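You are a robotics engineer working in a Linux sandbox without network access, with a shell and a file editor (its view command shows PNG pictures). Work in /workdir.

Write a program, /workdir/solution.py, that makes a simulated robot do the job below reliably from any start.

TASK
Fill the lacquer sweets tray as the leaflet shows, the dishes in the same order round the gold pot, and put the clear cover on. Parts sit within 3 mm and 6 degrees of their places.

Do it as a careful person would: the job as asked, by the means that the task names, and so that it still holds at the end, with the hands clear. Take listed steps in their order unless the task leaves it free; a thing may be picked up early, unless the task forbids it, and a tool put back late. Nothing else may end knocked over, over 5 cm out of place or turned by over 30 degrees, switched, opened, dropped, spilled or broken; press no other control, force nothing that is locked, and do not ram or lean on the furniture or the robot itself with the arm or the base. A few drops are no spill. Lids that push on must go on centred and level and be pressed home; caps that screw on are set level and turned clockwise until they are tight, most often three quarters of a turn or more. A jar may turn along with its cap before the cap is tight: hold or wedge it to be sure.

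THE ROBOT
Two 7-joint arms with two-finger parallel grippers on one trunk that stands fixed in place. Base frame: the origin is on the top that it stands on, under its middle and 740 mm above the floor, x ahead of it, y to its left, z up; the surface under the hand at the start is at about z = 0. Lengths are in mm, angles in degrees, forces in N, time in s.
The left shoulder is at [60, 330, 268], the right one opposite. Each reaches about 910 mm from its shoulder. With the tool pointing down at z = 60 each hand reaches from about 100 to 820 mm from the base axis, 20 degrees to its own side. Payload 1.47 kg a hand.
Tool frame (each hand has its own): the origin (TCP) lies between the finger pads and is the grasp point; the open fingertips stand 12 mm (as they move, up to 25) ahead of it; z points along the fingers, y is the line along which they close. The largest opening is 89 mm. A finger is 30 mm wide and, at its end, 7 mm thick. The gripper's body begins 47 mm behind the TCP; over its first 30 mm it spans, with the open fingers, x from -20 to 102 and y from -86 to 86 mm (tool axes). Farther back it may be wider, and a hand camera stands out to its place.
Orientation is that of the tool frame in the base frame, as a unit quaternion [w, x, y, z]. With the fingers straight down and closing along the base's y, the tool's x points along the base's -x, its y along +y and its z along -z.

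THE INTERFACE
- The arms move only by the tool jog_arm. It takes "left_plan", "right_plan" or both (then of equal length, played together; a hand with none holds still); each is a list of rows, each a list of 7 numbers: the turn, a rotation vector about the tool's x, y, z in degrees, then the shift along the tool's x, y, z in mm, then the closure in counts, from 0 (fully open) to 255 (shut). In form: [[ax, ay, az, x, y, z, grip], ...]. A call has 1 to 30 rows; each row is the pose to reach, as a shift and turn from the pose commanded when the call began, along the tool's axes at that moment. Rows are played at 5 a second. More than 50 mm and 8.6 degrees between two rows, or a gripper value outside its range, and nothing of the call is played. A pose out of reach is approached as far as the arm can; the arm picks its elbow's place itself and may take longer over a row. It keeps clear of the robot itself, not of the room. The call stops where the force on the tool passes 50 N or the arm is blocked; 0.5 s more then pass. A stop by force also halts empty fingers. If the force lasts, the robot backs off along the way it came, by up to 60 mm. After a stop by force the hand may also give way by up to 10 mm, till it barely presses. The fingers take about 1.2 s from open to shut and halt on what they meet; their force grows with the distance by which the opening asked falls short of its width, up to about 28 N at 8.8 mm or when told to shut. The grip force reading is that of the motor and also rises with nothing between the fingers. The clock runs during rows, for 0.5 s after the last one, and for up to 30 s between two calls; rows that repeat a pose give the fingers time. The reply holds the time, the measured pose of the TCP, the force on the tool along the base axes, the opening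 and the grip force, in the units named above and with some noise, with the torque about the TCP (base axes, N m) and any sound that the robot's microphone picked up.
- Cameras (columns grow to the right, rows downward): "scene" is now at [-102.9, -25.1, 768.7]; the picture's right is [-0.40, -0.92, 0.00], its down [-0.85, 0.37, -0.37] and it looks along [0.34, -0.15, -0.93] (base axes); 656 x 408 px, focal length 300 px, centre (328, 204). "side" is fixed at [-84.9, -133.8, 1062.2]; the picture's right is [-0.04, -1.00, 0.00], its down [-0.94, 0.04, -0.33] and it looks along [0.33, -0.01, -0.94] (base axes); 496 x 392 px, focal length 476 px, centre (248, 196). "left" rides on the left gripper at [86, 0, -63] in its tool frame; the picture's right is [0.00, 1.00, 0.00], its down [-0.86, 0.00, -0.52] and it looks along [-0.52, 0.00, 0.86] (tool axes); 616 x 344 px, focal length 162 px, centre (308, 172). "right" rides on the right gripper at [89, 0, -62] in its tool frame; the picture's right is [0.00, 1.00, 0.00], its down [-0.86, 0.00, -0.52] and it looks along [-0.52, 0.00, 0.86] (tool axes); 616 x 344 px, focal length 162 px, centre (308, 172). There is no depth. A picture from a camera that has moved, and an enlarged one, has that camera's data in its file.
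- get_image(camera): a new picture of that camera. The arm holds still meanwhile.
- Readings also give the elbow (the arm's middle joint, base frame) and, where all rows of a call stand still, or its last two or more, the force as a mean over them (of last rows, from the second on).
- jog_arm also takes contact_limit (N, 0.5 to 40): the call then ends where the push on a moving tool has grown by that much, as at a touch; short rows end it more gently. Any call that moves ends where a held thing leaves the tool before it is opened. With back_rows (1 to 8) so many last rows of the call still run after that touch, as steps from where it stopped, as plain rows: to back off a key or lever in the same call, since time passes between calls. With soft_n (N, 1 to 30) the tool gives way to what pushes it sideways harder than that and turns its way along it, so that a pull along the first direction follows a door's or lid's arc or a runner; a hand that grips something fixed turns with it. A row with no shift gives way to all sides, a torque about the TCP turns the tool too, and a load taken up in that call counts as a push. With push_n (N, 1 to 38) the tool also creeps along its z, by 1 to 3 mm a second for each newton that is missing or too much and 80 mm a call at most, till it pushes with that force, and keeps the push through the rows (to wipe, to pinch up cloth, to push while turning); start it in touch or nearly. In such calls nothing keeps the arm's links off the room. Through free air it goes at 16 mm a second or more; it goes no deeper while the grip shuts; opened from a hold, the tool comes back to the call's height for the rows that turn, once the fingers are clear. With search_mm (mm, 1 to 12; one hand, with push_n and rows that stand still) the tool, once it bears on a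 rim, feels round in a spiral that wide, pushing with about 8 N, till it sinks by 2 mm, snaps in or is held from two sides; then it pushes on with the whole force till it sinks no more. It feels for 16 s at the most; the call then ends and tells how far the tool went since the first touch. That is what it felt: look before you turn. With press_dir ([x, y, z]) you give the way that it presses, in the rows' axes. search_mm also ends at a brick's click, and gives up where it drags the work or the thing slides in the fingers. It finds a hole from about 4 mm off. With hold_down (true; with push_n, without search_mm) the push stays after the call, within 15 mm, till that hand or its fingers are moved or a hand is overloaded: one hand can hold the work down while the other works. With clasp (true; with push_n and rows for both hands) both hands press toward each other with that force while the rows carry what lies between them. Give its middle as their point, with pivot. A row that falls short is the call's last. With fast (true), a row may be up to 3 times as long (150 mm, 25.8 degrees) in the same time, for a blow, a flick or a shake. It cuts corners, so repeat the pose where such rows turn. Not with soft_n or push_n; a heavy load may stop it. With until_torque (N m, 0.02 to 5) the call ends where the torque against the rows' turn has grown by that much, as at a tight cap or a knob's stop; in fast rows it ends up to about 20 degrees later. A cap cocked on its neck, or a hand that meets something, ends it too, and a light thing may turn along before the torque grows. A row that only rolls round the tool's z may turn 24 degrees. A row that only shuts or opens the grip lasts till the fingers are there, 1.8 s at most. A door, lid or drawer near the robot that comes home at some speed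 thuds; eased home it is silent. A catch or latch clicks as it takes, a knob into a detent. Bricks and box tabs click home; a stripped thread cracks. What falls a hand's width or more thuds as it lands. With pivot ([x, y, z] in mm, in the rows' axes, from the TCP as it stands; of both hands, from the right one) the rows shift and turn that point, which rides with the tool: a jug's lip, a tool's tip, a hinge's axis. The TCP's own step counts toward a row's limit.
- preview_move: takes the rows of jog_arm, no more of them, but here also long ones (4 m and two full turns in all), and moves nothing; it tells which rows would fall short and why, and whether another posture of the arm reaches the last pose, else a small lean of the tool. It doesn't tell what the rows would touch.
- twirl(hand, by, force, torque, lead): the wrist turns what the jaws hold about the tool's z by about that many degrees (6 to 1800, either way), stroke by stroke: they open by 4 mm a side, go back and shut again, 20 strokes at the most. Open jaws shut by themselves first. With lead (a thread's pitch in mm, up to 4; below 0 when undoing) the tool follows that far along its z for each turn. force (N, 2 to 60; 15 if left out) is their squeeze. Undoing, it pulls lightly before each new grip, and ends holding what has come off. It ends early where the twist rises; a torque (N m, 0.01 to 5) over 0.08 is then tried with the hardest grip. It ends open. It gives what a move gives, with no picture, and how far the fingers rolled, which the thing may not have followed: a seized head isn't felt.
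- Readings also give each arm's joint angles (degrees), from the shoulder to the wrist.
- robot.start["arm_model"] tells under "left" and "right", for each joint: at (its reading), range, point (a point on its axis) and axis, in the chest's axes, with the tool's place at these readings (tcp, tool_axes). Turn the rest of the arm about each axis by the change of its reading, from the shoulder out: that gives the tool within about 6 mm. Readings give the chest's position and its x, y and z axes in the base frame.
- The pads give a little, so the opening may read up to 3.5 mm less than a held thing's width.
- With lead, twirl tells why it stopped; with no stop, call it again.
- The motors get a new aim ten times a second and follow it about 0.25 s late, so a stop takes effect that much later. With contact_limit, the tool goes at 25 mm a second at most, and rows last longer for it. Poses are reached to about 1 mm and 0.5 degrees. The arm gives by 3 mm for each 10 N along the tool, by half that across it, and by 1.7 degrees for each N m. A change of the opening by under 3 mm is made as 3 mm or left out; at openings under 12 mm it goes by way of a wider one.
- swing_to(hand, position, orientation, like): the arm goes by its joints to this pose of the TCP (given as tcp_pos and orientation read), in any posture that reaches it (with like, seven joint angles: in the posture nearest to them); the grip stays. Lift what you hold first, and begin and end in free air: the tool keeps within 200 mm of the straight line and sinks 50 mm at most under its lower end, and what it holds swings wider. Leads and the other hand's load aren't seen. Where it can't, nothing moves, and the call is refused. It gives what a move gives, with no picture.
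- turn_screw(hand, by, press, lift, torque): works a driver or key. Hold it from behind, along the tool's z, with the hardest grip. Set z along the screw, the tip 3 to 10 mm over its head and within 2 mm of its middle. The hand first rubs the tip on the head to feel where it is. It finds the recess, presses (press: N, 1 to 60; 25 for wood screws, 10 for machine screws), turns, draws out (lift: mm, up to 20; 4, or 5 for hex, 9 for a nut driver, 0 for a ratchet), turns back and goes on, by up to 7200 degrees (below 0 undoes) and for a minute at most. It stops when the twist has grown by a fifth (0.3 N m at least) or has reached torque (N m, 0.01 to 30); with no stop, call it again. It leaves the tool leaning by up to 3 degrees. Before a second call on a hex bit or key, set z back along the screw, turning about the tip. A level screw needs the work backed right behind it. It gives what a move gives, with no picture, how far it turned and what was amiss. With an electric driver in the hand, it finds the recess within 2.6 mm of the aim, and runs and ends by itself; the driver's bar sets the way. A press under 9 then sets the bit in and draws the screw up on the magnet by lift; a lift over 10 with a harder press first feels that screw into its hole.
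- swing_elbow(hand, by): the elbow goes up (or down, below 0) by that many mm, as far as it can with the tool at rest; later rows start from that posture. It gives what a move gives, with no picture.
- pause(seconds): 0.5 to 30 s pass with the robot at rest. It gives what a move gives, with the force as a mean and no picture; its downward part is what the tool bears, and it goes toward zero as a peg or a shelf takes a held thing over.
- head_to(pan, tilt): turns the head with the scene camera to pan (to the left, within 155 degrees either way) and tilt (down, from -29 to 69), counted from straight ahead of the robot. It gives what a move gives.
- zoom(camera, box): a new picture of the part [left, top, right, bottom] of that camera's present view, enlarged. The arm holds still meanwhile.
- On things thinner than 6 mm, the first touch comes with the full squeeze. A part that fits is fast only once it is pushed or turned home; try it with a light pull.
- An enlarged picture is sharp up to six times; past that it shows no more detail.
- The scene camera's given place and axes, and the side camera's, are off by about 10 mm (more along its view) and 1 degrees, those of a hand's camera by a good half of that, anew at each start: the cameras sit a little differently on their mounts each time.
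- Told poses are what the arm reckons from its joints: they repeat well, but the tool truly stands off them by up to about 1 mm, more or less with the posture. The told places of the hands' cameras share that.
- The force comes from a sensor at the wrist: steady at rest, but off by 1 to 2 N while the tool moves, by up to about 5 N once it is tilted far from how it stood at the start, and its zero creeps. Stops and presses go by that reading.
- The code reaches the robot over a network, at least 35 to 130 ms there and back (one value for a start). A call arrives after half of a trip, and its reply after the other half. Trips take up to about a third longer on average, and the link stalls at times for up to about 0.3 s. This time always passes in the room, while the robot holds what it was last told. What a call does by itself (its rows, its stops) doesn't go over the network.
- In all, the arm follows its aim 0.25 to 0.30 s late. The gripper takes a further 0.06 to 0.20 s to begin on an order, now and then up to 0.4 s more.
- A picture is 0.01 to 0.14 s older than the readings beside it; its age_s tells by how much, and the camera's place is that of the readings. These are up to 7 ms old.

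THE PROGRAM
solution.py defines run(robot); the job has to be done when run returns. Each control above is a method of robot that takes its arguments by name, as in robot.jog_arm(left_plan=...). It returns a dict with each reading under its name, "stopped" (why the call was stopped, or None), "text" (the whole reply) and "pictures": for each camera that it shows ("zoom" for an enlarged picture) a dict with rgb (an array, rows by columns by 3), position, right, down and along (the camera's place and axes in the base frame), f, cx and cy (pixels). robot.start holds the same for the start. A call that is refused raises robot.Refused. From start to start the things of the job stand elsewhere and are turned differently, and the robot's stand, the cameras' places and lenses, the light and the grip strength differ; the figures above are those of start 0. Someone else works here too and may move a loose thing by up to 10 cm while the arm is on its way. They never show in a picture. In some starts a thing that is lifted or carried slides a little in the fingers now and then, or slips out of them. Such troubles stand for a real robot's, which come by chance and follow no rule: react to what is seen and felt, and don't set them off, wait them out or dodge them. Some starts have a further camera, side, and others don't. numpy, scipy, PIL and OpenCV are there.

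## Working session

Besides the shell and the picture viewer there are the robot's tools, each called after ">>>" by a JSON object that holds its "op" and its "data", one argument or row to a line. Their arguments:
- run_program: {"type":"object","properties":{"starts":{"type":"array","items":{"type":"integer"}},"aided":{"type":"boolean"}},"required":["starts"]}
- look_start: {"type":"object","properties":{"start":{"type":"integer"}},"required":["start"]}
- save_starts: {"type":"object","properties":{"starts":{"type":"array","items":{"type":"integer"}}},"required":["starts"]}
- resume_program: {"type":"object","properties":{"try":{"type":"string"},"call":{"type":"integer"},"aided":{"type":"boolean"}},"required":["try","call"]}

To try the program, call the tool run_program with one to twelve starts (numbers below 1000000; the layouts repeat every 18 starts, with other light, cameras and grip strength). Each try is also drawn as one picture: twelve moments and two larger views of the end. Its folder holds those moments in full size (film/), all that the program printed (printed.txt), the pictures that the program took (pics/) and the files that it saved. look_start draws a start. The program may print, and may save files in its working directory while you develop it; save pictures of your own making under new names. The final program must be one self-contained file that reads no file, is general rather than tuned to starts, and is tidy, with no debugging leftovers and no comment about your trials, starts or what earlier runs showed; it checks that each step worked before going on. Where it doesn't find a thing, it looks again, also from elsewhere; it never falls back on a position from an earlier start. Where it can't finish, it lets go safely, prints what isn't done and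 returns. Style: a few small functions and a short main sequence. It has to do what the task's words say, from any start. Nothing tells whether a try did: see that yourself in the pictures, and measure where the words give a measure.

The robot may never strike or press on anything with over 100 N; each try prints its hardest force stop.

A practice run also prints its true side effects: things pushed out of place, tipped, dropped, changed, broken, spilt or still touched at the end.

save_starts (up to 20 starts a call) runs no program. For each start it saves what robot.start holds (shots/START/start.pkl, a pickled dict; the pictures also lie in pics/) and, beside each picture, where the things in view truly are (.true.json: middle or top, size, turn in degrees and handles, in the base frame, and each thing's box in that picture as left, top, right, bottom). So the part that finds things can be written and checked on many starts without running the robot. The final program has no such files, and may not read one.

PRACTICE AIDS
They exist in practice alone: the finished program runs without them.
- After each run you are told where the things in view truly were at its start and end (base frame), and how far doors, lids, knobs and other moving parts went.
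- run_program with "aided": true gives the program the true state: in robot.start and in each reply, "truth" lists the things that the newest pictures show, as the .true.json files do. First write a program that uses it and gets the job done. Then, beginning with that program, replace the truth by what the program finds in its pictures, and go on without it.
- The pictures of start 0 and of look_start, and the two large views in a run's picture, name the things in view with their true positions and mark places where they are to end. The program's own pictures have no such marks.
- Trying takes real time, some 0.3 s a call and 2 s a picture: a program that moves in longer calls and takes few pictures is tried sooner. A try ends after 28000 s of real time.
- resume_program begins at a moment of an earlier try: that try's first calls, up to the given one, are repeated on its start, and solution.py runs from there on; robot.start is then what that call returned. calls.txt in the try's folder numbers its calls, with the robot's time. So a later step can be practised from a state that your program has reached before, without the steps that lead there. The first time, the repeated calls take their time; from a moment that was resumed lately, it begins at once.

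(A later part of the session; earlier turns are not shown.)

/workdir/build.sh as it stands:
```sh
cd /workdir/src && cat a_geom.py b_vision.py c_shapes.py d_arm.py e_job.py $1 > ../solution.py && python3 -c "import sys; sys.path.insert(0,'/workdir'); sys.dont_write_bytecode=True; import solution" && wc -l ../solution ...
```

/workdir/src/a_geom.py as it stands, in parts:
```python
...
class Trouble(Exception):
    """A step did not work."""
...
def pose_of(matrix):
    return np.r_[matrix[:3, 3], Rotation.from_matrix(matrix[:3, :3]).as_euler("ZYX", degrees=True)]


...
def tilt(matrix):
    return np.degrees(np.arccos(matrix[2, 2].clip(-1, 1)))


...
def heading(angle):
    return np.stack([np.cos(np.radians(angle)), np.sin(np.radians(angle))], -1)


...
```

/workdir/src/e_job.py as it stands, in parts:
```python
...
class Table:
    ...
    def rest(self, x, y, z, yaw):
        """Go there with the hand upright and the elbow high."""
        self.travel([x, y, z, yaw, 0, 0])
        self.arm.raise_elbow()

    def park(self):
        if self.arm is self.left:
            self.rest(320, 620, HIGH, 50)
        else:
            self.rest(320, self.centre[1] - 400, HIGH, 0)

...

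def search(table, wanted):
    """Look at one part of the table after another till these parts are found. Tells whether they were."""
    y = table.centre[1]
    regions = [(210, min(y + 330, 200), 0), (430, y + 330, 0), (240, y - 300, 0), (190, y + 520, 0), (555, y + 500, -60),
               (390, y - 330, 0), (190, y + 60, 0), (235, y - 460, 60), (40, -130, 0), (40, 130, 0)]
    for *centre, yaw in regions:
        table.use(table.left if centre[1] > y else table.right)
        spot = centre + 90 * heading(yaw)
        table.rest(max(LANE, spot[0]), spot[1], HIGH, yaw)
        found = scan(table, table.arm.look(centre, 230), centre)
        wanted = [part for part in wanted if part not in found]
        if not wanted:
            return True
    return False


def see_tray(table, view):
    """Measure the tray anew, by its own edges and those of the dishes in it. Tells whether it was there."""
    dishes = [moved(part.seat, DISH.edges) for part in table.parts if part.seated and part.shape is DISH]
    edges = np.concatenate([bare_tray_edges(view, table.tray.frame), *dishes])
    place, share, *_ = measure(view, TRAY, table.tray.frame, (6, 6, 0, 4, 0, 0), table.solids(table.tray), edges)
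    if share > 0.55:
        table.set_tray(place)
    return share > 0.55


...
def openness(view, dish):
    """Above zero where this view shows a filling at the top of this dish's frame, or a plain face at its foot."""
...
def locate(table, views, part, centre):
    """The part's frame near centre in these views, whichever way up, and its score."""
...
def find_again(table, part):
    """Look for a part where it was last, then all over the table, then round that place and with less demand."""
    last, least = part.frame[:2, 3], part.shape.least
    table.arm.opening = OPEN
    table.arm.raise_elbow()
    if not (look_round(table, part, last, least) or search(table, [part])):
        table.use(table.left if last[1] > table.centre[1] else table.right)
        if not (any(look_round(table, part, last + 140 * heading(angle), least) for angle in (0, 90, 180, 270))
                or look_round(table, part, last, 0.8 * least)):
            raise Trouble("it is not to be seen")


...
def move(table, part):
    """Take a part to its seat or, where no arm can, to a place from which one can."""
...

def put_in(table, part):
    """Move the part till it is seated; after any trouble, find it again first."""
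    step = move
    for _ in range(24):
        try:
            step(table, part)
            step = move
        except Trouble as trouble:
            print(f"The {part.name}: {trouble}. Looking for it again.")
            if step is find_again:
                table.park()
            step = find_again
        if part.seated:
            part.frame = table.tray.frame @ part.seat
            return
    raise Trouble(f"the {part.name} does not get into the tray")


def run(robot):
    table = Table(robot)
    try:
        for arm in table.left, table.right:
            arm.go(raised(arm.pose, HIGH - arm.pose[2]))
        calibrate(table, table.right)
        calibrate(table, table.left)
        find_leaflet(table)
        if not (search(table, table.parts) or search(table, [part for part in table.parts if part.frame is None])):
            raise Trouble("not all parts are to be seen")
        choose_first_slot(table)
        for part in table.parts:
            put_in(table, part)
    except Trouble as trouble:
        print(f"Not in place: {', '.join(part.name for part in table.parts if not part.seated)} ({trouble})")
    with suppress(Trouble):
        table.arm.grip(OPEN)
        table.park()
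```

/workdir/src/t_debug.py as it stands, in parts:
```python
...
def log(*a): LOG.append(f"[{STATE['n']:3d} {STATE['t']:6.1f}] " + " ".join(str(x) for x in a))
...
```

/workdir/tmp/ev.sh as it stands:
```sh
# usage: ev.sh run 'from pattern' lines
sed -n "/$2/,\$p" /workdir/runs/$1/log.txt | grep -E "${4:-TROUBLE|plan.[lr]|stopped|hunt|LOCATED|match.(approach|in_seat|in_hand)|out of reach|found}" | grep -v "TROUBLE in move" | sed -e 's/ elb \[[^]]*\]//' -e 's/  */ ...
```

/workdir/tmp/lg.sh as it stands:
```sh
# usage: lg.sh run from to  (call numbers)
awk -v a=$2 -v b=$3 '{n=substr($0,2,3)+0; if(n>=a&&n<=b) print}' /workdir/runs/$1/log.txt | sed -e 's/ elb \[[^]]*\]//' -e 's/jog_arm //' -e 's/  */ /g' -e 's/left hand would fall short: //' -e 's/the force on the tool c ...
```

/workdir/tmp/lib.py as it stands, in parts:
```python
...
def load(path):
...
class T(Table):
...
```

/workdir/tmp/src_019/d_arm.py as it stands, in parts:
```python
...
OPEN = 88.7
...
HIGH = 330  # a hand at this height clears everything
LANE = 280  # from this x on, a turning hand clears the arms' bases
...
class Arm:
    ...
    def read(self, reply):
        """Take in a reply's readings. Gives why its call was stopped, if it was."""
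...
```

```bash
cd /workdir/src; python3 - <<'E'
def sub(f,a,b):
    s=open(f).read(); assert s.count(a)==1,(f,a,s.count(a)); open(f,'w').write(s.replace(a,b))
f='e_job.py'
s=open(f).read()
a=s.index('def put_in(table, part)'); b=s.index('def run(robot)')
s=s[:a]+'''def recover(table, part):
    """Find the part again, if need be with a fresh start from the parking place."""
    try:
        find_again(table, part)
    except Trouble:
        table.park()
        find_again(table, part)


def put_in(table, part):
    table.tried.clear()
    for _ in range(14):
        try:
            move(table, part)
        except Trouble as trouble:
            print(f"The {part.name}: {trouble}. Looking for it again.")
            recover(table, part)
        if part.seated:
            part.frame = table.tray.frame @ part.seat
            return
    raise Trouble(f"the {part.name} does not get into the tray")


'''+s[b:]
open(f,'w').write(s)
sub(f,'''def search(table, wanted):''','''def search(table, wanted, turn=0):''')
sub(f,'''        spot = centre + 90 * heading(yaw)
        table.rest(max(LANE, spot[0]), spot[1], HIGH, yaw)
''','''        table.arm.opening, spot = OPEN, centre + 90 * heading(yaw + turn)
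        table.rest(max(LANE, spot[0]), spot[1], HIGH, yaw + turn)
''')
sub(f,'''        if not (search(table, table.parts) or search(table, [part for part in table.parts if part.frame is None])):
            raise Trouble("not all parts are to be seen")
''','''        find_parts(table)
''')
sub(f,'''def see_tray(table, view):''','''def find_parts(table):
    if not any(search(table, [part for part in table.parts if part.frame is None], turn) for turn in (0, -30)):
        raise Trouble("not to be seen: " + ", ".join(part.name for part in table.parts if part.frame is None))


def see_tray(table, view):''')
sub(f,'raise Trouble("it is not to be seen")','raise Trouble(f"the {part.name} is not to be seen")')
E
sh ../build.sh t_debug.py; cd ../tmp; cat > o4.py <<'E'
from lib import *
R=pickle.load(open('hunts.pkl','rb')); cache={}
for run,k,name,pl,sc,c in R:
    if not(run in('019_start17','019_start0','019_start16') or (run,k) in(('017_start2',68),('019_start15',34))): continue
    if run not in cache: cache={run:load(f'/workdir/runs/{run}/log.pkl')}
    V=cache[run]; vs=[v for v in V[k:] if v.tag=='find_again'][:4]; t=T(vs[0])
    for _ in range(3 if 80<tilt(pl)<100 else 1):
        p,s=locate(t,vs,t.part,c); print(run,k,name,pose_of(p).round(),round(s,2), round(sum(openness(v,p) for v in vs),2))
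E
python3 o4.py
```

```text
1172 ../solution.py
017_start2 68 pink dish [ 164. -157.   27.   66.   90.   83.] 0.68 0.17
017_start2 68 pink dish [ 164. -157.   27.  122.   90.  140.] 0.68 0.17
017_start2 68 pink dish [ 164. -157.   27.   94.   90.  111.] 0.68 0.17
019_start0 15 orange dish [ -11.  124.    0. -102.    0.    0.] 0.53 0.33
019_start15 34 red dish [63. 71.  0.  1.  0.  0.] 0.55 0.43
019_start16 21 green dish [451. -75.   0. 175.   0.   0.] 0.63 0.59
019_start16 39 red dish [ 348.  113.    0. -113.    0.    0.] 0.69 1.49
019_start16 57 yellow dish [299.   9.   0. 164.   0.   0.] 0.66 1.3
019_start16 81 pot [455. 117.   0.  11.   0.   0.] 0.5 0.58
019_start16 93 cover [ 241. -601.    0.  -65.    0.    0.] 0.78 0.27
019_start17 25 green dish [ 402.  444.    0. -175.    0.    0.] 0.67 0.38
019_start17 37 white dish [293. 351.  27.  82.  90. -52.] 0.7 0.09
019_start17 37 white dish [293. 351.  27.  52.  90. -83.] 0.7 0.09
019_start17 37 white dish [ 293.  351.   27.   31.   90. -103.] 0.7 0.09
019_start17 44 white dish [ 379.  444.    0. -120.    0.    0.] 0.71 0.88
019_start17 80 blue dish [253. 218.  27. -78.  89. 178.] 0.75 0.06
019_start17 80 blue dish [253. 218.  27. -77.  89. 180.] 0.75 0.06
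019_start17 80 blue dish [253. 218.  27. -78.  89. 178.] 0.75 0.06
019_start17 87 blue dish [ 300.  444.   39.  177.   -2. -177.] 0.62 0.8
019_start17 94 blue dish [ 318.  444.   35.  176.   -4. -177.] 0.6 0.78
019_start17 101 blue dish [ 321.  309.   24. -163.  -23.  -90.] 0.7 0.09
019_start17 101 blue dish [ 321.  309.   24. -163.  -23.  -90.] 0.7 0.09
019_start17 101 blue dish [ 321.  309.   24. -163.  -23.  -90.] 0.7 0.09
019_start17 108 blue dish [219. 390.  24. -83. -22. -90.] 0.66 0.12
019_start17 108 blue dish [219. 389.  23. -83. -22. -90.] 0.66 0.11
019_start17 108 blue dish [219. 389.  23. -83. -22. -90.] 0.66 0.11
```

>>> {"op": "run_program", "data": {
  "starts": [15,0,17]
}}

```text
start 15: the program ran to its end; ended at 715 s after 364 calls; force stops 0; side effects: none; picture: runs/020_start15/film.png
truly, at the start (base frame, mm): lacquer sweets tray middle [326.0, -176.0, 13.0], turned 74.0 degrees; red date dish middle [143.0, 44.0, 18.0], turned 7.0 degrees; white melon seed dish middle [167.0, 160.0, 18.0], turned 96.0 degrees; green pumpkin seed dish middle [267.0, 296.0, 18.0], turned -90.0 degrees; orange kumquat dish middle [258.0, 26.0, 18.0], turned 15.0 degrees; blue lotus seed dish middle [442.0, 77.0, 18.0], turned 5.0 degrees; pink peanut dish middle [361.0, 49.0, 18.0], turned 169.0 degrees; yellow walnut dish middle [302.0, 172.0, 18.0], turned -104.0 degrees; purple raisin dish middle [420.0, 237.0, 18.0], turned 24.0 degrees; gold candy pot middle [584.0, 190.0, 28.0], turned -37.0 degrees; clear cover middle [347.0, -525.0, 37.0], turned -161.0 degrees; leaflet middle [597.0, -145.0, 133.0], turned -88.0 degrees; battery candle middle [380.0, 385.0, 37.0], turned 90.0 degrees; brass thumb nut middle [260.0, 405.0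, 9.0], turned 90.0 degrees
truly, at the end (base frame, mm): lacquer sweets tray middle [326.0, -177.0, 13.0], turned 74.0 degrees; red date dish middle [390.0, -143.0, 24.0], turned 29.0 degrees; white melon seed dish middle [347.0, -107.0, 24.0], turned 73.0 degrees; green pumpkin seed dish middle [291.0, -114.0, 24.0], turned 118.0 degrees; orange kumquat dish middle [257.0, -155.0, 24.0], turned 163.0 degrees; blue lotus seed dish middle [263.0, -212.0, 24.0], turned -151.0 degrees; pink peanut dish middle [306.0, -246.0, 24.0], turned -107.0 degrees; yellow walnut dish middle [361.0, -240.0, 24.0], turned -61.0 degrees; purple raisin dish middle [395.0, -198.0, 24.0], turned -17.0 degrees; gold candy pot middle [327.0, -177.0, 34.0], turned 74.0 degrees; clear cover middle [326.0, -177.0, 53.0], turned -152.0 degrees; brass thumb nut middle [260.0, 600.0, 9.0], turned 90.0 degrees; brass thumb nut middle [260.0, 535.0, 9.0], turned 90.0 degrees; lantern base middle [330.0, 750.0, 76.0], turned -90.0 degrees; lantern roof middle [405.0, 530.0, 30.0], turned -95.0 degrees; brass thumb nut middle [260.0, 470.0, 9.0], turned 90.0 degrees
The red dish: the left arm did not get to its goal: stopped in row 5 (left hand): the held thing left the tool; the commanded pose is now the measured one. Looking for it again.
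The pink dish: the left arm did not get to its goal: stopped in row 5 (left hand): the held thing left the tool; the commanded pose is now the measured one. Looking for it again.
The cover: the right arm did not get to its goal: stopped in row 8 (right hand): the held thing left the tool; the commanded pose is now the measured one. Looking for it again.
The cover: it does not show in its seat. Looking for it again.
sim 714.8 calls 364 cpu 44 relays 1

start 0: the program ran to its end; ended at 520 s after 270 calls; force stops 0; side effects: none; picture: runs/020_start0/film.png
truly, at the start (base frame, mm): lacquer sweets tray middle [324.0, -183.0, 13.0], turned -81.0 degrees; red date dish middle [366.0, 199.0, 18.0], turned -172.0 degrees; white melon seed dish middle [279.0, 201.0, 18.0], turned 4.0 degrees; green pumpkin seed dish middle [485.0, 116.0, 18.0], turned -169.0 degrees; orange kumquat dish middle [31.0, 200.0, 18.0], turned -103.0 degrees; blue lotus seed dish middle [452.0, 9.0, 18.0], turned 11.0 degrees; pink peanut dish middle [305.0, -4.0, 18.0], turned 179.0 degrees; yellow walnut dish middle [147.0, 19.0, 18.0], turned 130.0 degrees; purple raisin dish middle [272.0, 92.0, 18.0], turned -72.0 degrees; gold candy pot middle [473.0, 232.0, 28.0], turned -4.0 degrees; clear cover middle [253.0, -481.0, 37.0], turned 17.0 degrees; leaflet middle [608.0, -153.0, 133.0], turned -90.0 degrees; battery candle middle [380.0, 335.0, 37.0], turned 90.0 degrees; brass thumb nut middle [260.0, 355.0, 9.0], turned 90.0 degrees
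truly, at the end (base frame, mm): lacquer sweets tray middle [324.0, -183.0, 13.0], turned -81.0 degrees; red date dish middle [366.0, -126.0, 24.0], turned 54.0 degrees; white melon seed dish middle [313.0, -112.0, 24.0], turned 99.0 degrees; green pumpkin seed dish middle [266.0, -140.0, 24.0], turned 144.0 degrees; orange kumquat dish middle [253.0, -195.0, 24.0], turned -171.0 degrees; blue lotus seed dish middle [283.0, -242.0, 24.0], turned -126.0 degrees; pink peanut dish middle [336.0, -254.0, 24.0], turned -81.0 degrees; yellow walnut dish middle [382.0, -225.0, 24.0], turned -36.0 degrees; purple raisin dish middle [395.0, -172.0, 24.0], turned 9.0 degrees; gold candy pot middle [324.0, -184.0, 34.0], turned -36.0 degrees; clear cover middle [324.0, -183.0, 53.0], turned 99.0 degrees; lantern base middle [330.0, 700.0, 76.0], turned -90.0 degrees; brass thumb nut middle [260.0, 550.0, 9.0], turned 90.0 degrees; brass thumb nut middle [260.0, 485.0, 9.0], turned 90.0 degrees; lantern roof middle [405.0, 480.0, 30.0], turned -95.0 degrees; leaflet middle [613.0, 680.0, 133.0], turned -90.0 degrees
The orange dish: the left arm did not get to its goal: out of reach. Looking for it again.
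sim 520.2 calls 270 cpu 17 relays 0

start 17: the program ran to its end; ended at 1025 s after 654 calls; force stops 0; side effects: none; picture: runs/020_start17/film.png
truly, at the start (base frame, mm): lacquer sweets tray middle [277.0, 70.0, 13.0], turned -84.0 degrees; red date dish middle [239.0, 493.0, 18.0], turned -69.0 degrees; white melon seed dish middle [278.0, 340.0, 18.0], turned 87.0 degrees; green pumpkin seed dish middle [374.0, 398.0, 18.0], turned 179.0 degrees; orange kumquat dish middle [204.0, 250.0, 18.0], turned 11.0 degrees; blue lotus seed dish middle [471.0, 381.0, 18.0], turned 48.0 degrees; pink peanut dish middle [320.0, 251.0, 18.0], turned -174.0 degrees; yellow walnut dish middle [90.0, 440.0, 18.0], turned 151.0 degrees; purple raisin dish middle [-7.0, 192.0, 18.0], turned 26.0 degrees; gold candy pot middle [473.0, 555.0, 28.0], turned -9.0 degrees; clear cover middle [240.0, -189.0, 37.0], turned 178.0 degrees; leaflet middle [526.0, 82.0, 133.0], turned -94.0 degrees; battery candle middle [330.0, 585.0, 37.0], turned 90.0 degrees; brass thumb nut middle [210.0, 605.0, 9.0], turned 90.0 degrees; lantern roof middle [355.0, 730.0, 30.0], turned -95.0 degrees; brass thumb nut middle [210.0, 670.0, 9.0], turned 90.0 degrees
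truly, at the end (base frame, mm): lacquer sweets tray middle [277.0, 70.0, 13.0], turned -84.0 degrees; red date dish middle [284.0, -1.0, 24.0], turned -84.0 degrees; white melon seed dish middle [332.0, 23.0, 24.0], turned -39.0 degrees; green pumpkin seed dish middle [348.0, 77.0, 24.0], turned 5.0 degrees; orange kumquat dish middle [323.0, 126.0, 24.0], turned 50.0 degrees; blue lotus seed dish middle [471.0, 381.0, 18.0], turned 48.0 degrees; pink peanut dish middle [320.0, 251.0, 18.0], turned -174.0 degrees; yellow walnut dish middle [90.0, 440.0, 18.0], turned 151.0 degrees; purple raisin dish middle [232.0, 15.0, 24.0], turned -129.0 degrees; gold candy pot middle [473.0, 555.0, 28.0], turned -9.0 degrees; clear cover middle [240.0, -189.0, 37.0], turned 178.0 degrees; battery candle middle [330.0, 585.0, 37.0], turned 90.0 degrees; brass thumb nut middle [210.0, 605.0, 9.0], turned 90.0 degrees; lantern roof middle [355.0, 730.0, 30.0], turned -95.0 degrees; brass thumb nut middle [210.0, 670.0, 9.0], turned 90.0 degrees
The orange dish: it is not between the fingers. Looking for it again.
The yellow dish: no arm can take it. Looking for it again.
The yellow dish: no arm can take it. Looking for it again.
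The yellow dish: no arm can take it. Looking for it again.
The yellow dish: no arm can take it. Looking for it again.
The yellow dish: no arm can take it. Looking for it again.
The yellow dish: no arm can take it. Looking for it again.
The yellow dish: no arm can take it. Looking for it again.
The yellow dish: no arm can take it. Looking for it again.
The yellow dish: no arm can take it. Looking for it again.
The yellow dish: no arm can take it. Looking for it again.
The yellow dish: no arm can take it. Looking for it again.
The yellow dish: no arm can take it. Looking for it again.
The yellow dish: no arm can take it. Looking for it again.
The yellow dish: no arm can take it. Looking for it again.
Not in place: yellow dish, pink dish, blue dish, pot, cover (the yellow dish does not get into the tray)
sim 1025.3 calls 654 cpu 122 relays 0
```

```bash
cd /workdir; grep -n ">> plan yellow" runs/020_start17/log.txt | head -3; n=$(grep -m1 ">> plan yellow" runs/020_start17/log.txt | cut -c2-4); sh tmp/lg.sh 020_start17 $n $((n+22)) 260; echo; n=$(grep -m1 ">> plan yellow" runs/019_start17/log.txt | cut -c2-4); sh tmp/lg.sh 019_start17 $n $((n+12)) 260
```

```text
374:[191  361.9] >> plan yellow dish
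384:[199  378.6] >> plan yellow dish
436:[225  415.7] >> plan yellow dish
[191 361.9] look 50
[191 361.9] match in_seat 32 share 1.0 at [ 231.9 16.4 5.4 -130.3 0.5 0.5] shift [-1.1 0.7 -0.6 0.4 0.5 0.5]
[191 361.9] SEAT purple dish True
[191 361.9] >> plan yellow dish
[192 368.7] left 30 tcp [279.8, 281.9, 175.8] w 66.0 F [-0.6, -0.6, -0.1] J [-104, 66, 134, 158, -44, 91, -10] 
[193 372.7] left 17 tcp [280.5, 444.2, 199.9] w 66.0 F [-0.1, 0.0, 0.2] J [-147, 69, 134, 155, -42, 88, 43] 
[194 373.9] swing_elbow left 0 tcp [280.4, 444.5, 200.3] w 66.0 F [-0.1, -0.8, 0.1] J [-172, 53, 150, 157, -25, 73, 24] left hand out of reach, approached as far as the arm can: row 1
[195 373.9] preview left row 3, 4, 5, 6 (row 3: the arm would meet the robot's body; short by 55.0 mm and 0.0 degrees; another posture of the arm reaches the last pose)
[196 373.9] preview left row 3, 4, 5, 6, 10 (row 3: the arm would meet the robot's body; short by 36.0 mm and 0.0 degrees; another posture of the arm reaches the last pose)
[196 373.9] >> free_places yellow dish
[197 377.6] left 15 tcp [329.9, 220.4, 330.5] w 66.0 F [-0.1, -0.3, 0.1] J [-125, 41, 157, 132, -15, 87, 39] 
[198 378.6] swing_elbow left 0 tcp [329.3, 220.2, 330.1] w 66.0 F [-0.3, -0.4, 0.2] J [-132, 40, 162, 132, -11, 86, 35] left hand out of reach, approached as far as the arm can: row 1
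[199 378.6] look 51
[199 378.6] >> plan yellow dish
[200 382.9] left 15 tcp [279.6, 445.2, 199.8] w 66.0 F [-0.1, -0.6, 0.2] J [-151, 66, 136, 156, -40, 85, 40] 
[201 384.1] swing_elbow left 0 tcp [279.6, 445.0, 199.8] w 66.0 F [-0.1, -0.5, 0.1] J [-171, 53, 149, 158, -26, 74, 25] left hand out of reach, approached as far as the arm can: row 1
[202 384.1] preview left row 3, 4, 5, 6 (row 3: the arm would meet the robot's body; short by 55.0 mm and 0.0 degrees; another posture of the arm reaches the last pose)
[203 384.1] preview left row 3, 4, 5, 6 (row 3: the arm would meet the robot's body; short by 55.0 mm and 0.0 degrees; another posture of the arm reaches the last pose)
[204 384.1] preview left row 3, 4, 5, 6 (row 3: the arm would meet the robot's body; short by 55.0 mm and 0.0 degrees; another posture of the arm reaches the last pose)
[205 384.1] preview left row 3, 4, 5, 6 (row 3: the arm would meet the robot's body; short by 38.0 mm and 0.0 degrees; another posture of the arm reaches the last pose)
[206 384.1] preview left row 3, 4, 5, 6 (row 3: the arm would meet the robot's body; short by 38.0 mm and 0.0 degrees; another posture of the arm reaches the last pose)
[207 384.1] preview left row 3, 4, 5, 6 (row 3: the arm would meet the robot's body; short by 38.0 mm and 0.0 degrees; another posture of the arm reaches the last pose)
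[208 384.1] preview left row 4, 5, 6, 7, 8 (row 4: joint 1, 2 at its end (1 is at the shoulder); short by 11.0 mm and 0.0 degrees; another posture of the arm reaches the last pose)
[209 384.1] preview left row 4, 5, 6, 7, 8, 10, 11, 12, 13, 14 (row 4: joint 1, 2 at its end (1 is at the shoulder); short by 11.0 mm and 0.0 degrees; another posture of the arm reaches the last pose)
[210 384.1] preview left row 4, 5, 6, 7, 8 (row 4: joint 1, 2 at its end (1 is at the shoulder); short by 11.0 mm and 0.0 degrees; another posture of the arm reaches the last pose)
[211 384.1] preview left row 4, 5, 6, 7, 8, 10, 11, 12, 13 (row 4: joint 1, 2 at its end (1 is at the shoulder); short by 11.0 mm and 0.0 degrees; another posture of the arm reaches the last pose)
[212 384.1] preview left row 4, 5, 6, 7, 8 (row 4: joint 1, 2 at its end (1 is at the shoulder); short by 11.0 mm and 0.0 degrees; another posture of the arm reaches the last pose)
[213 384.1] preview left row 4, 5, 6, 7, 8, 10, 11, 12, 13, 14 (row 4: joint 1, 2 at its end (1 is at the shoulder); short by 11.0 mm and 0.0 degrees; another posture of the arm reaches the last pose)
[213 384.1] TROUBLE in move no arm can take it
[213 384.1] >> find_again yellow dish

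[235 486.2] look 65
[235 486.2] match in_seat 32 share 1.0 at [ 231.6 14.6 5.3 -130.4 0.7 0.9] shift [-0.1 0.9 -0.7 -0. 0.7 0.9]
[235 486.2] SEAT purple dish True
[235 486.2] >> plan yellow dish
[236 493.0] left 30 tcp [279.2, 278.7, 176.5] w 66.0 F [-0.3, -0.7, 0.4] J [93, -90, -52, 156, -54, 109, 4] 
[237 496.8] left 16 tcp [281.7, 440.5, 200.0] w 66.0 F [0.3, -0.7, 0.4] J [53, -90, -51, 152, -53, 107, 58] 
[238 498.1] swing_elbow left 0 tcp [280.8, 440.9, 199.8] w 66.0 F [0.0, -0.5, 0.6] J [22, -60, -40, 156, -34, 79, 33] 
[239 498.1] preview left every row is in reach
[239 498.1] plan left 6 tilts 20 20 from [ 86.8 440.9 -0. 150.5 -0. -0. ] to [ 205.7 64.2 6. -175.4 -0. -0. ]
[239 498.1] >> approach yellow dish
[240 502.6] left 19 tcp [91.1, 446.8, 133.1] w 66.0 F [0.6, -0.9, 0.4] J [-19, -76, -49, 169, -36, 100, 33] 
[241 502.6] look 66
[241 502.6] match approach 40 share 0.95 at [ 90.6 438.8 -0. 150. -0. -0. ] shift [-4.4 -0.1 -0. -0.4 -0. -0. ]
[241 502.6] >> pick yellow dish
[242 504.2] left 4 tcp [101.6, 458.8, 92.1] w 66.0 F [0.1, -1.2, 0.3] J [-16, -69, -60, 170, -45, 91, 34] 
[243 507.9] left 16 tcp [95.0, 445.8, 49.3] w 66.0 F [0.3, -0.9, 0.7] J [-19, -66, -68, 176, -55, 84, 33] 
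[244 509.5] left 3 tcp [95.1, 445.9, 49.4] w 53.6 F [0.4, -0.9, 1.0] J [-18, -65, -68, 175, -55, 84, 34] 
[245 509.5] look 67
[245 509.5] match in_hand 40 share 1.0 at [ 94.8 444.4 49.3 59.6 20.2 -0. ] shift [-1.3 -0.5 -0.6 -0.3 -0. -0.3]
[245 509.5] hold [ 0.5 -9.1 49.3 -89.7 20. 0.4]
[246 511.2] left 5 tcp [93.5, 445.1, 134.0] w 53.6 F [0.5, -0.8, -0.3] J [-18, -76, -48, 169, -36, 100, 33] 
[246 511.2] >> seat yellow dish
[247 517.0] left 26 tcp [206.8, 72.3, 133.8] w 53.6 F [1.0, -0.8, -0.1] J [56, -41, 0, 174, 19, 30, 137] 
[247 517.0] >> line_up yellow dish
```

```bash
cd /workdir; sh tmp/ev.sh 020_start0 '>> plan orange' 30 'TROUBLE|plan.[lr]|stopped|LOCATED|match.(approach|in_seat|in_hand)|out of reach|found|preview' 260; echo; sh tmp/ev.sh 020_start15 '>> plan cover' 50 'TROUBLE|plan.[lr]|stopped|LOCATED|match.(approach|in_seat|in_hand|see_tray)|found|look' 160
```

```text
[ 48 115.3] swing_elbow right 0 tcp [319.2, -582.8, 330.6] w 88.7 F [-0.1, 0.5, 0.1]  right hand out of reach, approached as far as the arm can: row 1
[ 50 120.9] swing_elbow left 0 tcp [280.9, 200.7, 200.9] w 88.7 F [0.1, 0.0, 0.0]  left hand out of reach, approached as far as the arm can: row 1
[ 51 120.9] preview left left hand would fall short: row 11, 12, 13 (row 11: joint 1 at its end (1 is at the shoulder); short by 87.0 mm and 16.0 degrees; another posture of the arm reaches the last pose)
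[ 52 120.9] preview left left hand would fall short: row 11, 12, 13 (row 11: joint 1 at its end (1 is at the shoulder); short by 114.0 mm and 21.0 degrees; another posture of the arm reaches the last pose)
[ 53 120.9] preview left every row is in reach
[ 53 120.9] plan left 31 tilts 20 20 from [ 30.7 200.9 -0. -102.8 -0. -0. ] to [ 252.3 -194.7 6. -170.7 0. 0. ]
[ 55 127.7] match approach 45 share 1.0 at [ 30.7 200.6 -0. -102.7 -0. -0. ] shift [ 0.3 0. -0. 0.1 -0. -0. ]
[ 59 135.5] match in_hand 45 share 1.0 at [ 29.4 180.5 41.8 54.5 -19.2 0.4] shift [-1. 0.3 -1.3 -0. 0.8 0.3]
[ 62 143.5] match in_hand 45 share 1.0 at [ 232.3 -201.2 128.7 -13.3 -20.1 0. ] shift [ 0.2 0. 0.3 -0.2 0. 0.1]
[ 64 144.7] match in_hand 45 share 0.96 at [ 234.1 -201.1 98. -13.2 -20.7 -0.1] shift [ 0. -0.2 0.4 -0.2 -0.1 -0. ]
[ 66 149.7] jog_arm left 15 tcp [234.4, -201.4, 49.4] w 70.5 F [0.0, 0.3, 0.1]  stopped in row 15 (left hand)
[ 68 152.2] jog_arm left 5 tcp [230.7, -199.6, 61.0] w 82.4 F [-0.2, 0.3, -0.4]  left hand out of reach, approached as far as the arm can: row 1 (row 1: the arm would meet the other arm; short by 28.0 mm and 0.0 degrees)
[ 69 153.1] swing_elbow left 0 tcp [230.1, -200.3, 61.0] w 82.4 F [-0.3, 0.2, -0.4]  left hand out of reach, approached as far as the arm can: row 1
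[ 78 176.9] LOCATED orange dish [ 252.9 -195.2 6. -171. 0. 0. ] tilt 0 score 0.71
[ 80 188.6] swing_elbow left 0 tcp [322.6, 114.8, 199.9] w 88.4 F [0.0, 0.6, -0.1]  left hand out of reach, approached as far as the arm can: row 1
[ 81 188.6] preview left every row is in reach
[ 81 188.6] plan left 4 tilts 0 0 from [ 484.7 115.7 -0. -169.4 0. 0. ] to [ 265. -141. 6. 144.3 -0. -0. ]
[ 83 195.9] match approach 40 share 0.98 at [ 485.1 115.6 -0. -169.7 0. 0. ] shift [-0.4 0.2 -0. -0.3 0. 0. ]
[ 87 203.2] match in_hand 40 share 0.92 at [485.3 114.9 44.6 100.2 0.6 -0.2] shift [-0.8 0.6 -1.2 -0. 0.8 -0.1]
[ 90 209.8] match in_hand 40 share 0.9 at [ 266.5 -141.6 129. 54.5 0.2 -0.6] shift [-0.2 0.3 -0.1 0.1 0.3 -0.3]
[ 92 211.8] match in_hand 40 share 0.92 at [ 265.9 -140.7 101.8 54.6 -1.3 0.7] shift [ 0.5 -0.6 0. 0.1 0. 0.1]
[ 98 220.7] match in_seat 32 share 1.0 at [ 265.3 -141.2 4.9 144.4 0.7 1. ] shift [-0.5 -0.2 -1.1 -0.1 0.7 1. ]
[100 226.5] swing_elbow left 0 tcp [279.7, 201.2, 198.3] w 66.1 F [0.1, 0.5, -0.3]  left hand out of reach, approached as far as the arm can: row 1
[101 226.5] preview left every row is in reach
[101 226.5] plan left 4 tilts 0 0 from [277.9 201.6 0. 4.2 -0. 0. ] to [ 311.6 -111.9 6. 99.5 -0. 0. ]
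[103 229.8] match approach 40 share 0.92 at [278.7 200.9 -0. 4. -0. 0. ] shift [ 0.7 -0.7 -0. -0.1 -0. 0. ]
[107 236.9] match in_hand 40 share 1.0 at [279.3 200.9 44.6 -85.6 0.8 -0.6] shift [-0.2 0.4 -1.5 0.3 0.8 -0.6]
[110 243.6] match in_hand 40 share 1.0 at [ 310.9 -112. 129.6 9.2 -0. -0.1] shift [-0.2 0.3 -0. 0.2 -0.3 -0.1]
[112 244.7] match in_hand 40 share 1.0 at [ 312.4 -112.7 100.7 9.1 -0.5 0.9] shift [-0.1 -0.1 -0.1 -0. 0.2 0.1]
[118 253.0] match in_seat 32 share 1.0 at [ 311.3 -112.9 4.8 99.3 0.9 1.3] shift [-0.8 0.4 -1.2 -0.2 0.9 1.3]

[311 595.3] plan right 4 tilts 0 0 from [ 348.5 -523. -0. 18.3 -0. -0. ] to [ 326.3 -177.1 16. 28.3 0. -0. ]
[313 600.5] look 89
[313 600.5] match approach 72 share 0.93 at [ 347. -525.9 0. 18.5 0. -0. ] shift [-2.3 -2.3 0. 0.2 0. -0. ]
[317 607.6] look 90
[317 607.6] match in_hand 58 share 1.0 at [ 348.2 -525.3 78.8 63.4 0.3 0.1] shift [ 0.9 -0.6 0.6 0. 0.7 0.1]
[319 611.2] jog_arm right 17 tcp [325.6, -374.8, 168.4] w 14.1 F [0.2, 0.4, -0.5]  stopped in row 8 (right hand): the held thing left the tool
[319 611.2] TROUBLE in seat the right arm did not get to its goal: stopped in row 8 (right hand): the held thing left the tool
[322 615.5] >> look_round cover
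[325 624.1] look 91
[327 628.1] look 92
[329 632.4] look 93
[331 637.4] look 94
[331 637.4] match see_tray 242 share 0.85 at [ 327.2 -176.2 -0. 163.6 -0. 0. ] shift [-0.7 -1.1 -0. 0.3 0. 0. ]
[331 637.4] LOCATED cover [ 314.9 -435.7 0. 156.8 0. 0. ] tilt 0 score 0.75
[334 651.8] plan right 24 tilts 0 0 from [ 314.9 -435.7 0. 156.8 0. 0. ] to [ 327.2 -176.2 16. 163.6 -0. 0. ]
[336 656.5] look 95
[336 656.5] match approach 72 share 0.86 at [ 314.9 -436.2 0. 156.8 -0. 0. ] shift [-0.2 0.4 0. -0.1 -0. 0. ]
[340 662.9] look 96
[340 662.9] match in_hand 58 share 0.97 at [ 315.5 -435.9 78.9 66.9 0.2 0.1] shift [ 0.7 -0.6 1. 0.1 0.5 0. ]
[343 668.2] look 97
[343 668.2] match in_hand 58 share 1.0 at [ 326.9 -175.3 173.4 73.4 -0.2 0.1] shift [-0.3 0.4 0.1 -0.1 -0. 0. ]
[343 668.2] match see_tray 253 share 0.87 at [ 326.4 -177.2 -0. 163. -0. 0. ] shift [ 0.5 1.2 -0. -0.6 -0. -0. ]
[345 669.2] look 98
[345 669.2] match in_hand 58 share 1.0 at [ 326.9 -178.1 141.9 73. -0.2 0.1] shift [ 0.2 -0.2 -0.2 -0. 0.1 0. ]
[345 669.2] match see_tray 233 share 0.86 at [ 326.4 -177.2 -0. 163. -0. 0. ] shift [-0.1 -0. -0. 0. -0. -0. ]
[347 674.2] jog_arm right 15 tcp [326.0, -177.0, 93.8] w 24.0 F [0.5, -0.1, -1.2]  stopped in row 15 (right hand)
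[350 677.4] look 99
[350 677.4] match see_tray 284 share 0.82 at [ 326.5 -177. -0. 163. -0. 0. ] shift [ 0. -0.2 -0. 0. -0. -0. ]
[351 677.4] look 100
[351 677.4] match in_seat 24 share 0.96 at [ 327.7 -174.4 17.8 163.8 0.5 -1.6] shift [-0.4 -2.9 1.8 0.8 0.5 -1.6]
[352 678.6] >> look_round cover
[354 685.6] look 101
[356 689.8] look 102
[358 694.0] look 103
[360 698.3] look 104
[360 698.3] match see_tray 285 share 0.84 at [ 326.3 -176.6 -0. 163.5 -0. 0. ] shift [ 0.3 -0.4 -0. 0.5 -0. 0. ]
[360 698.3] LOCATED cover [ 326. -176.9 16. 163.2 0. 0. ] tilt 0 score 0.8
```

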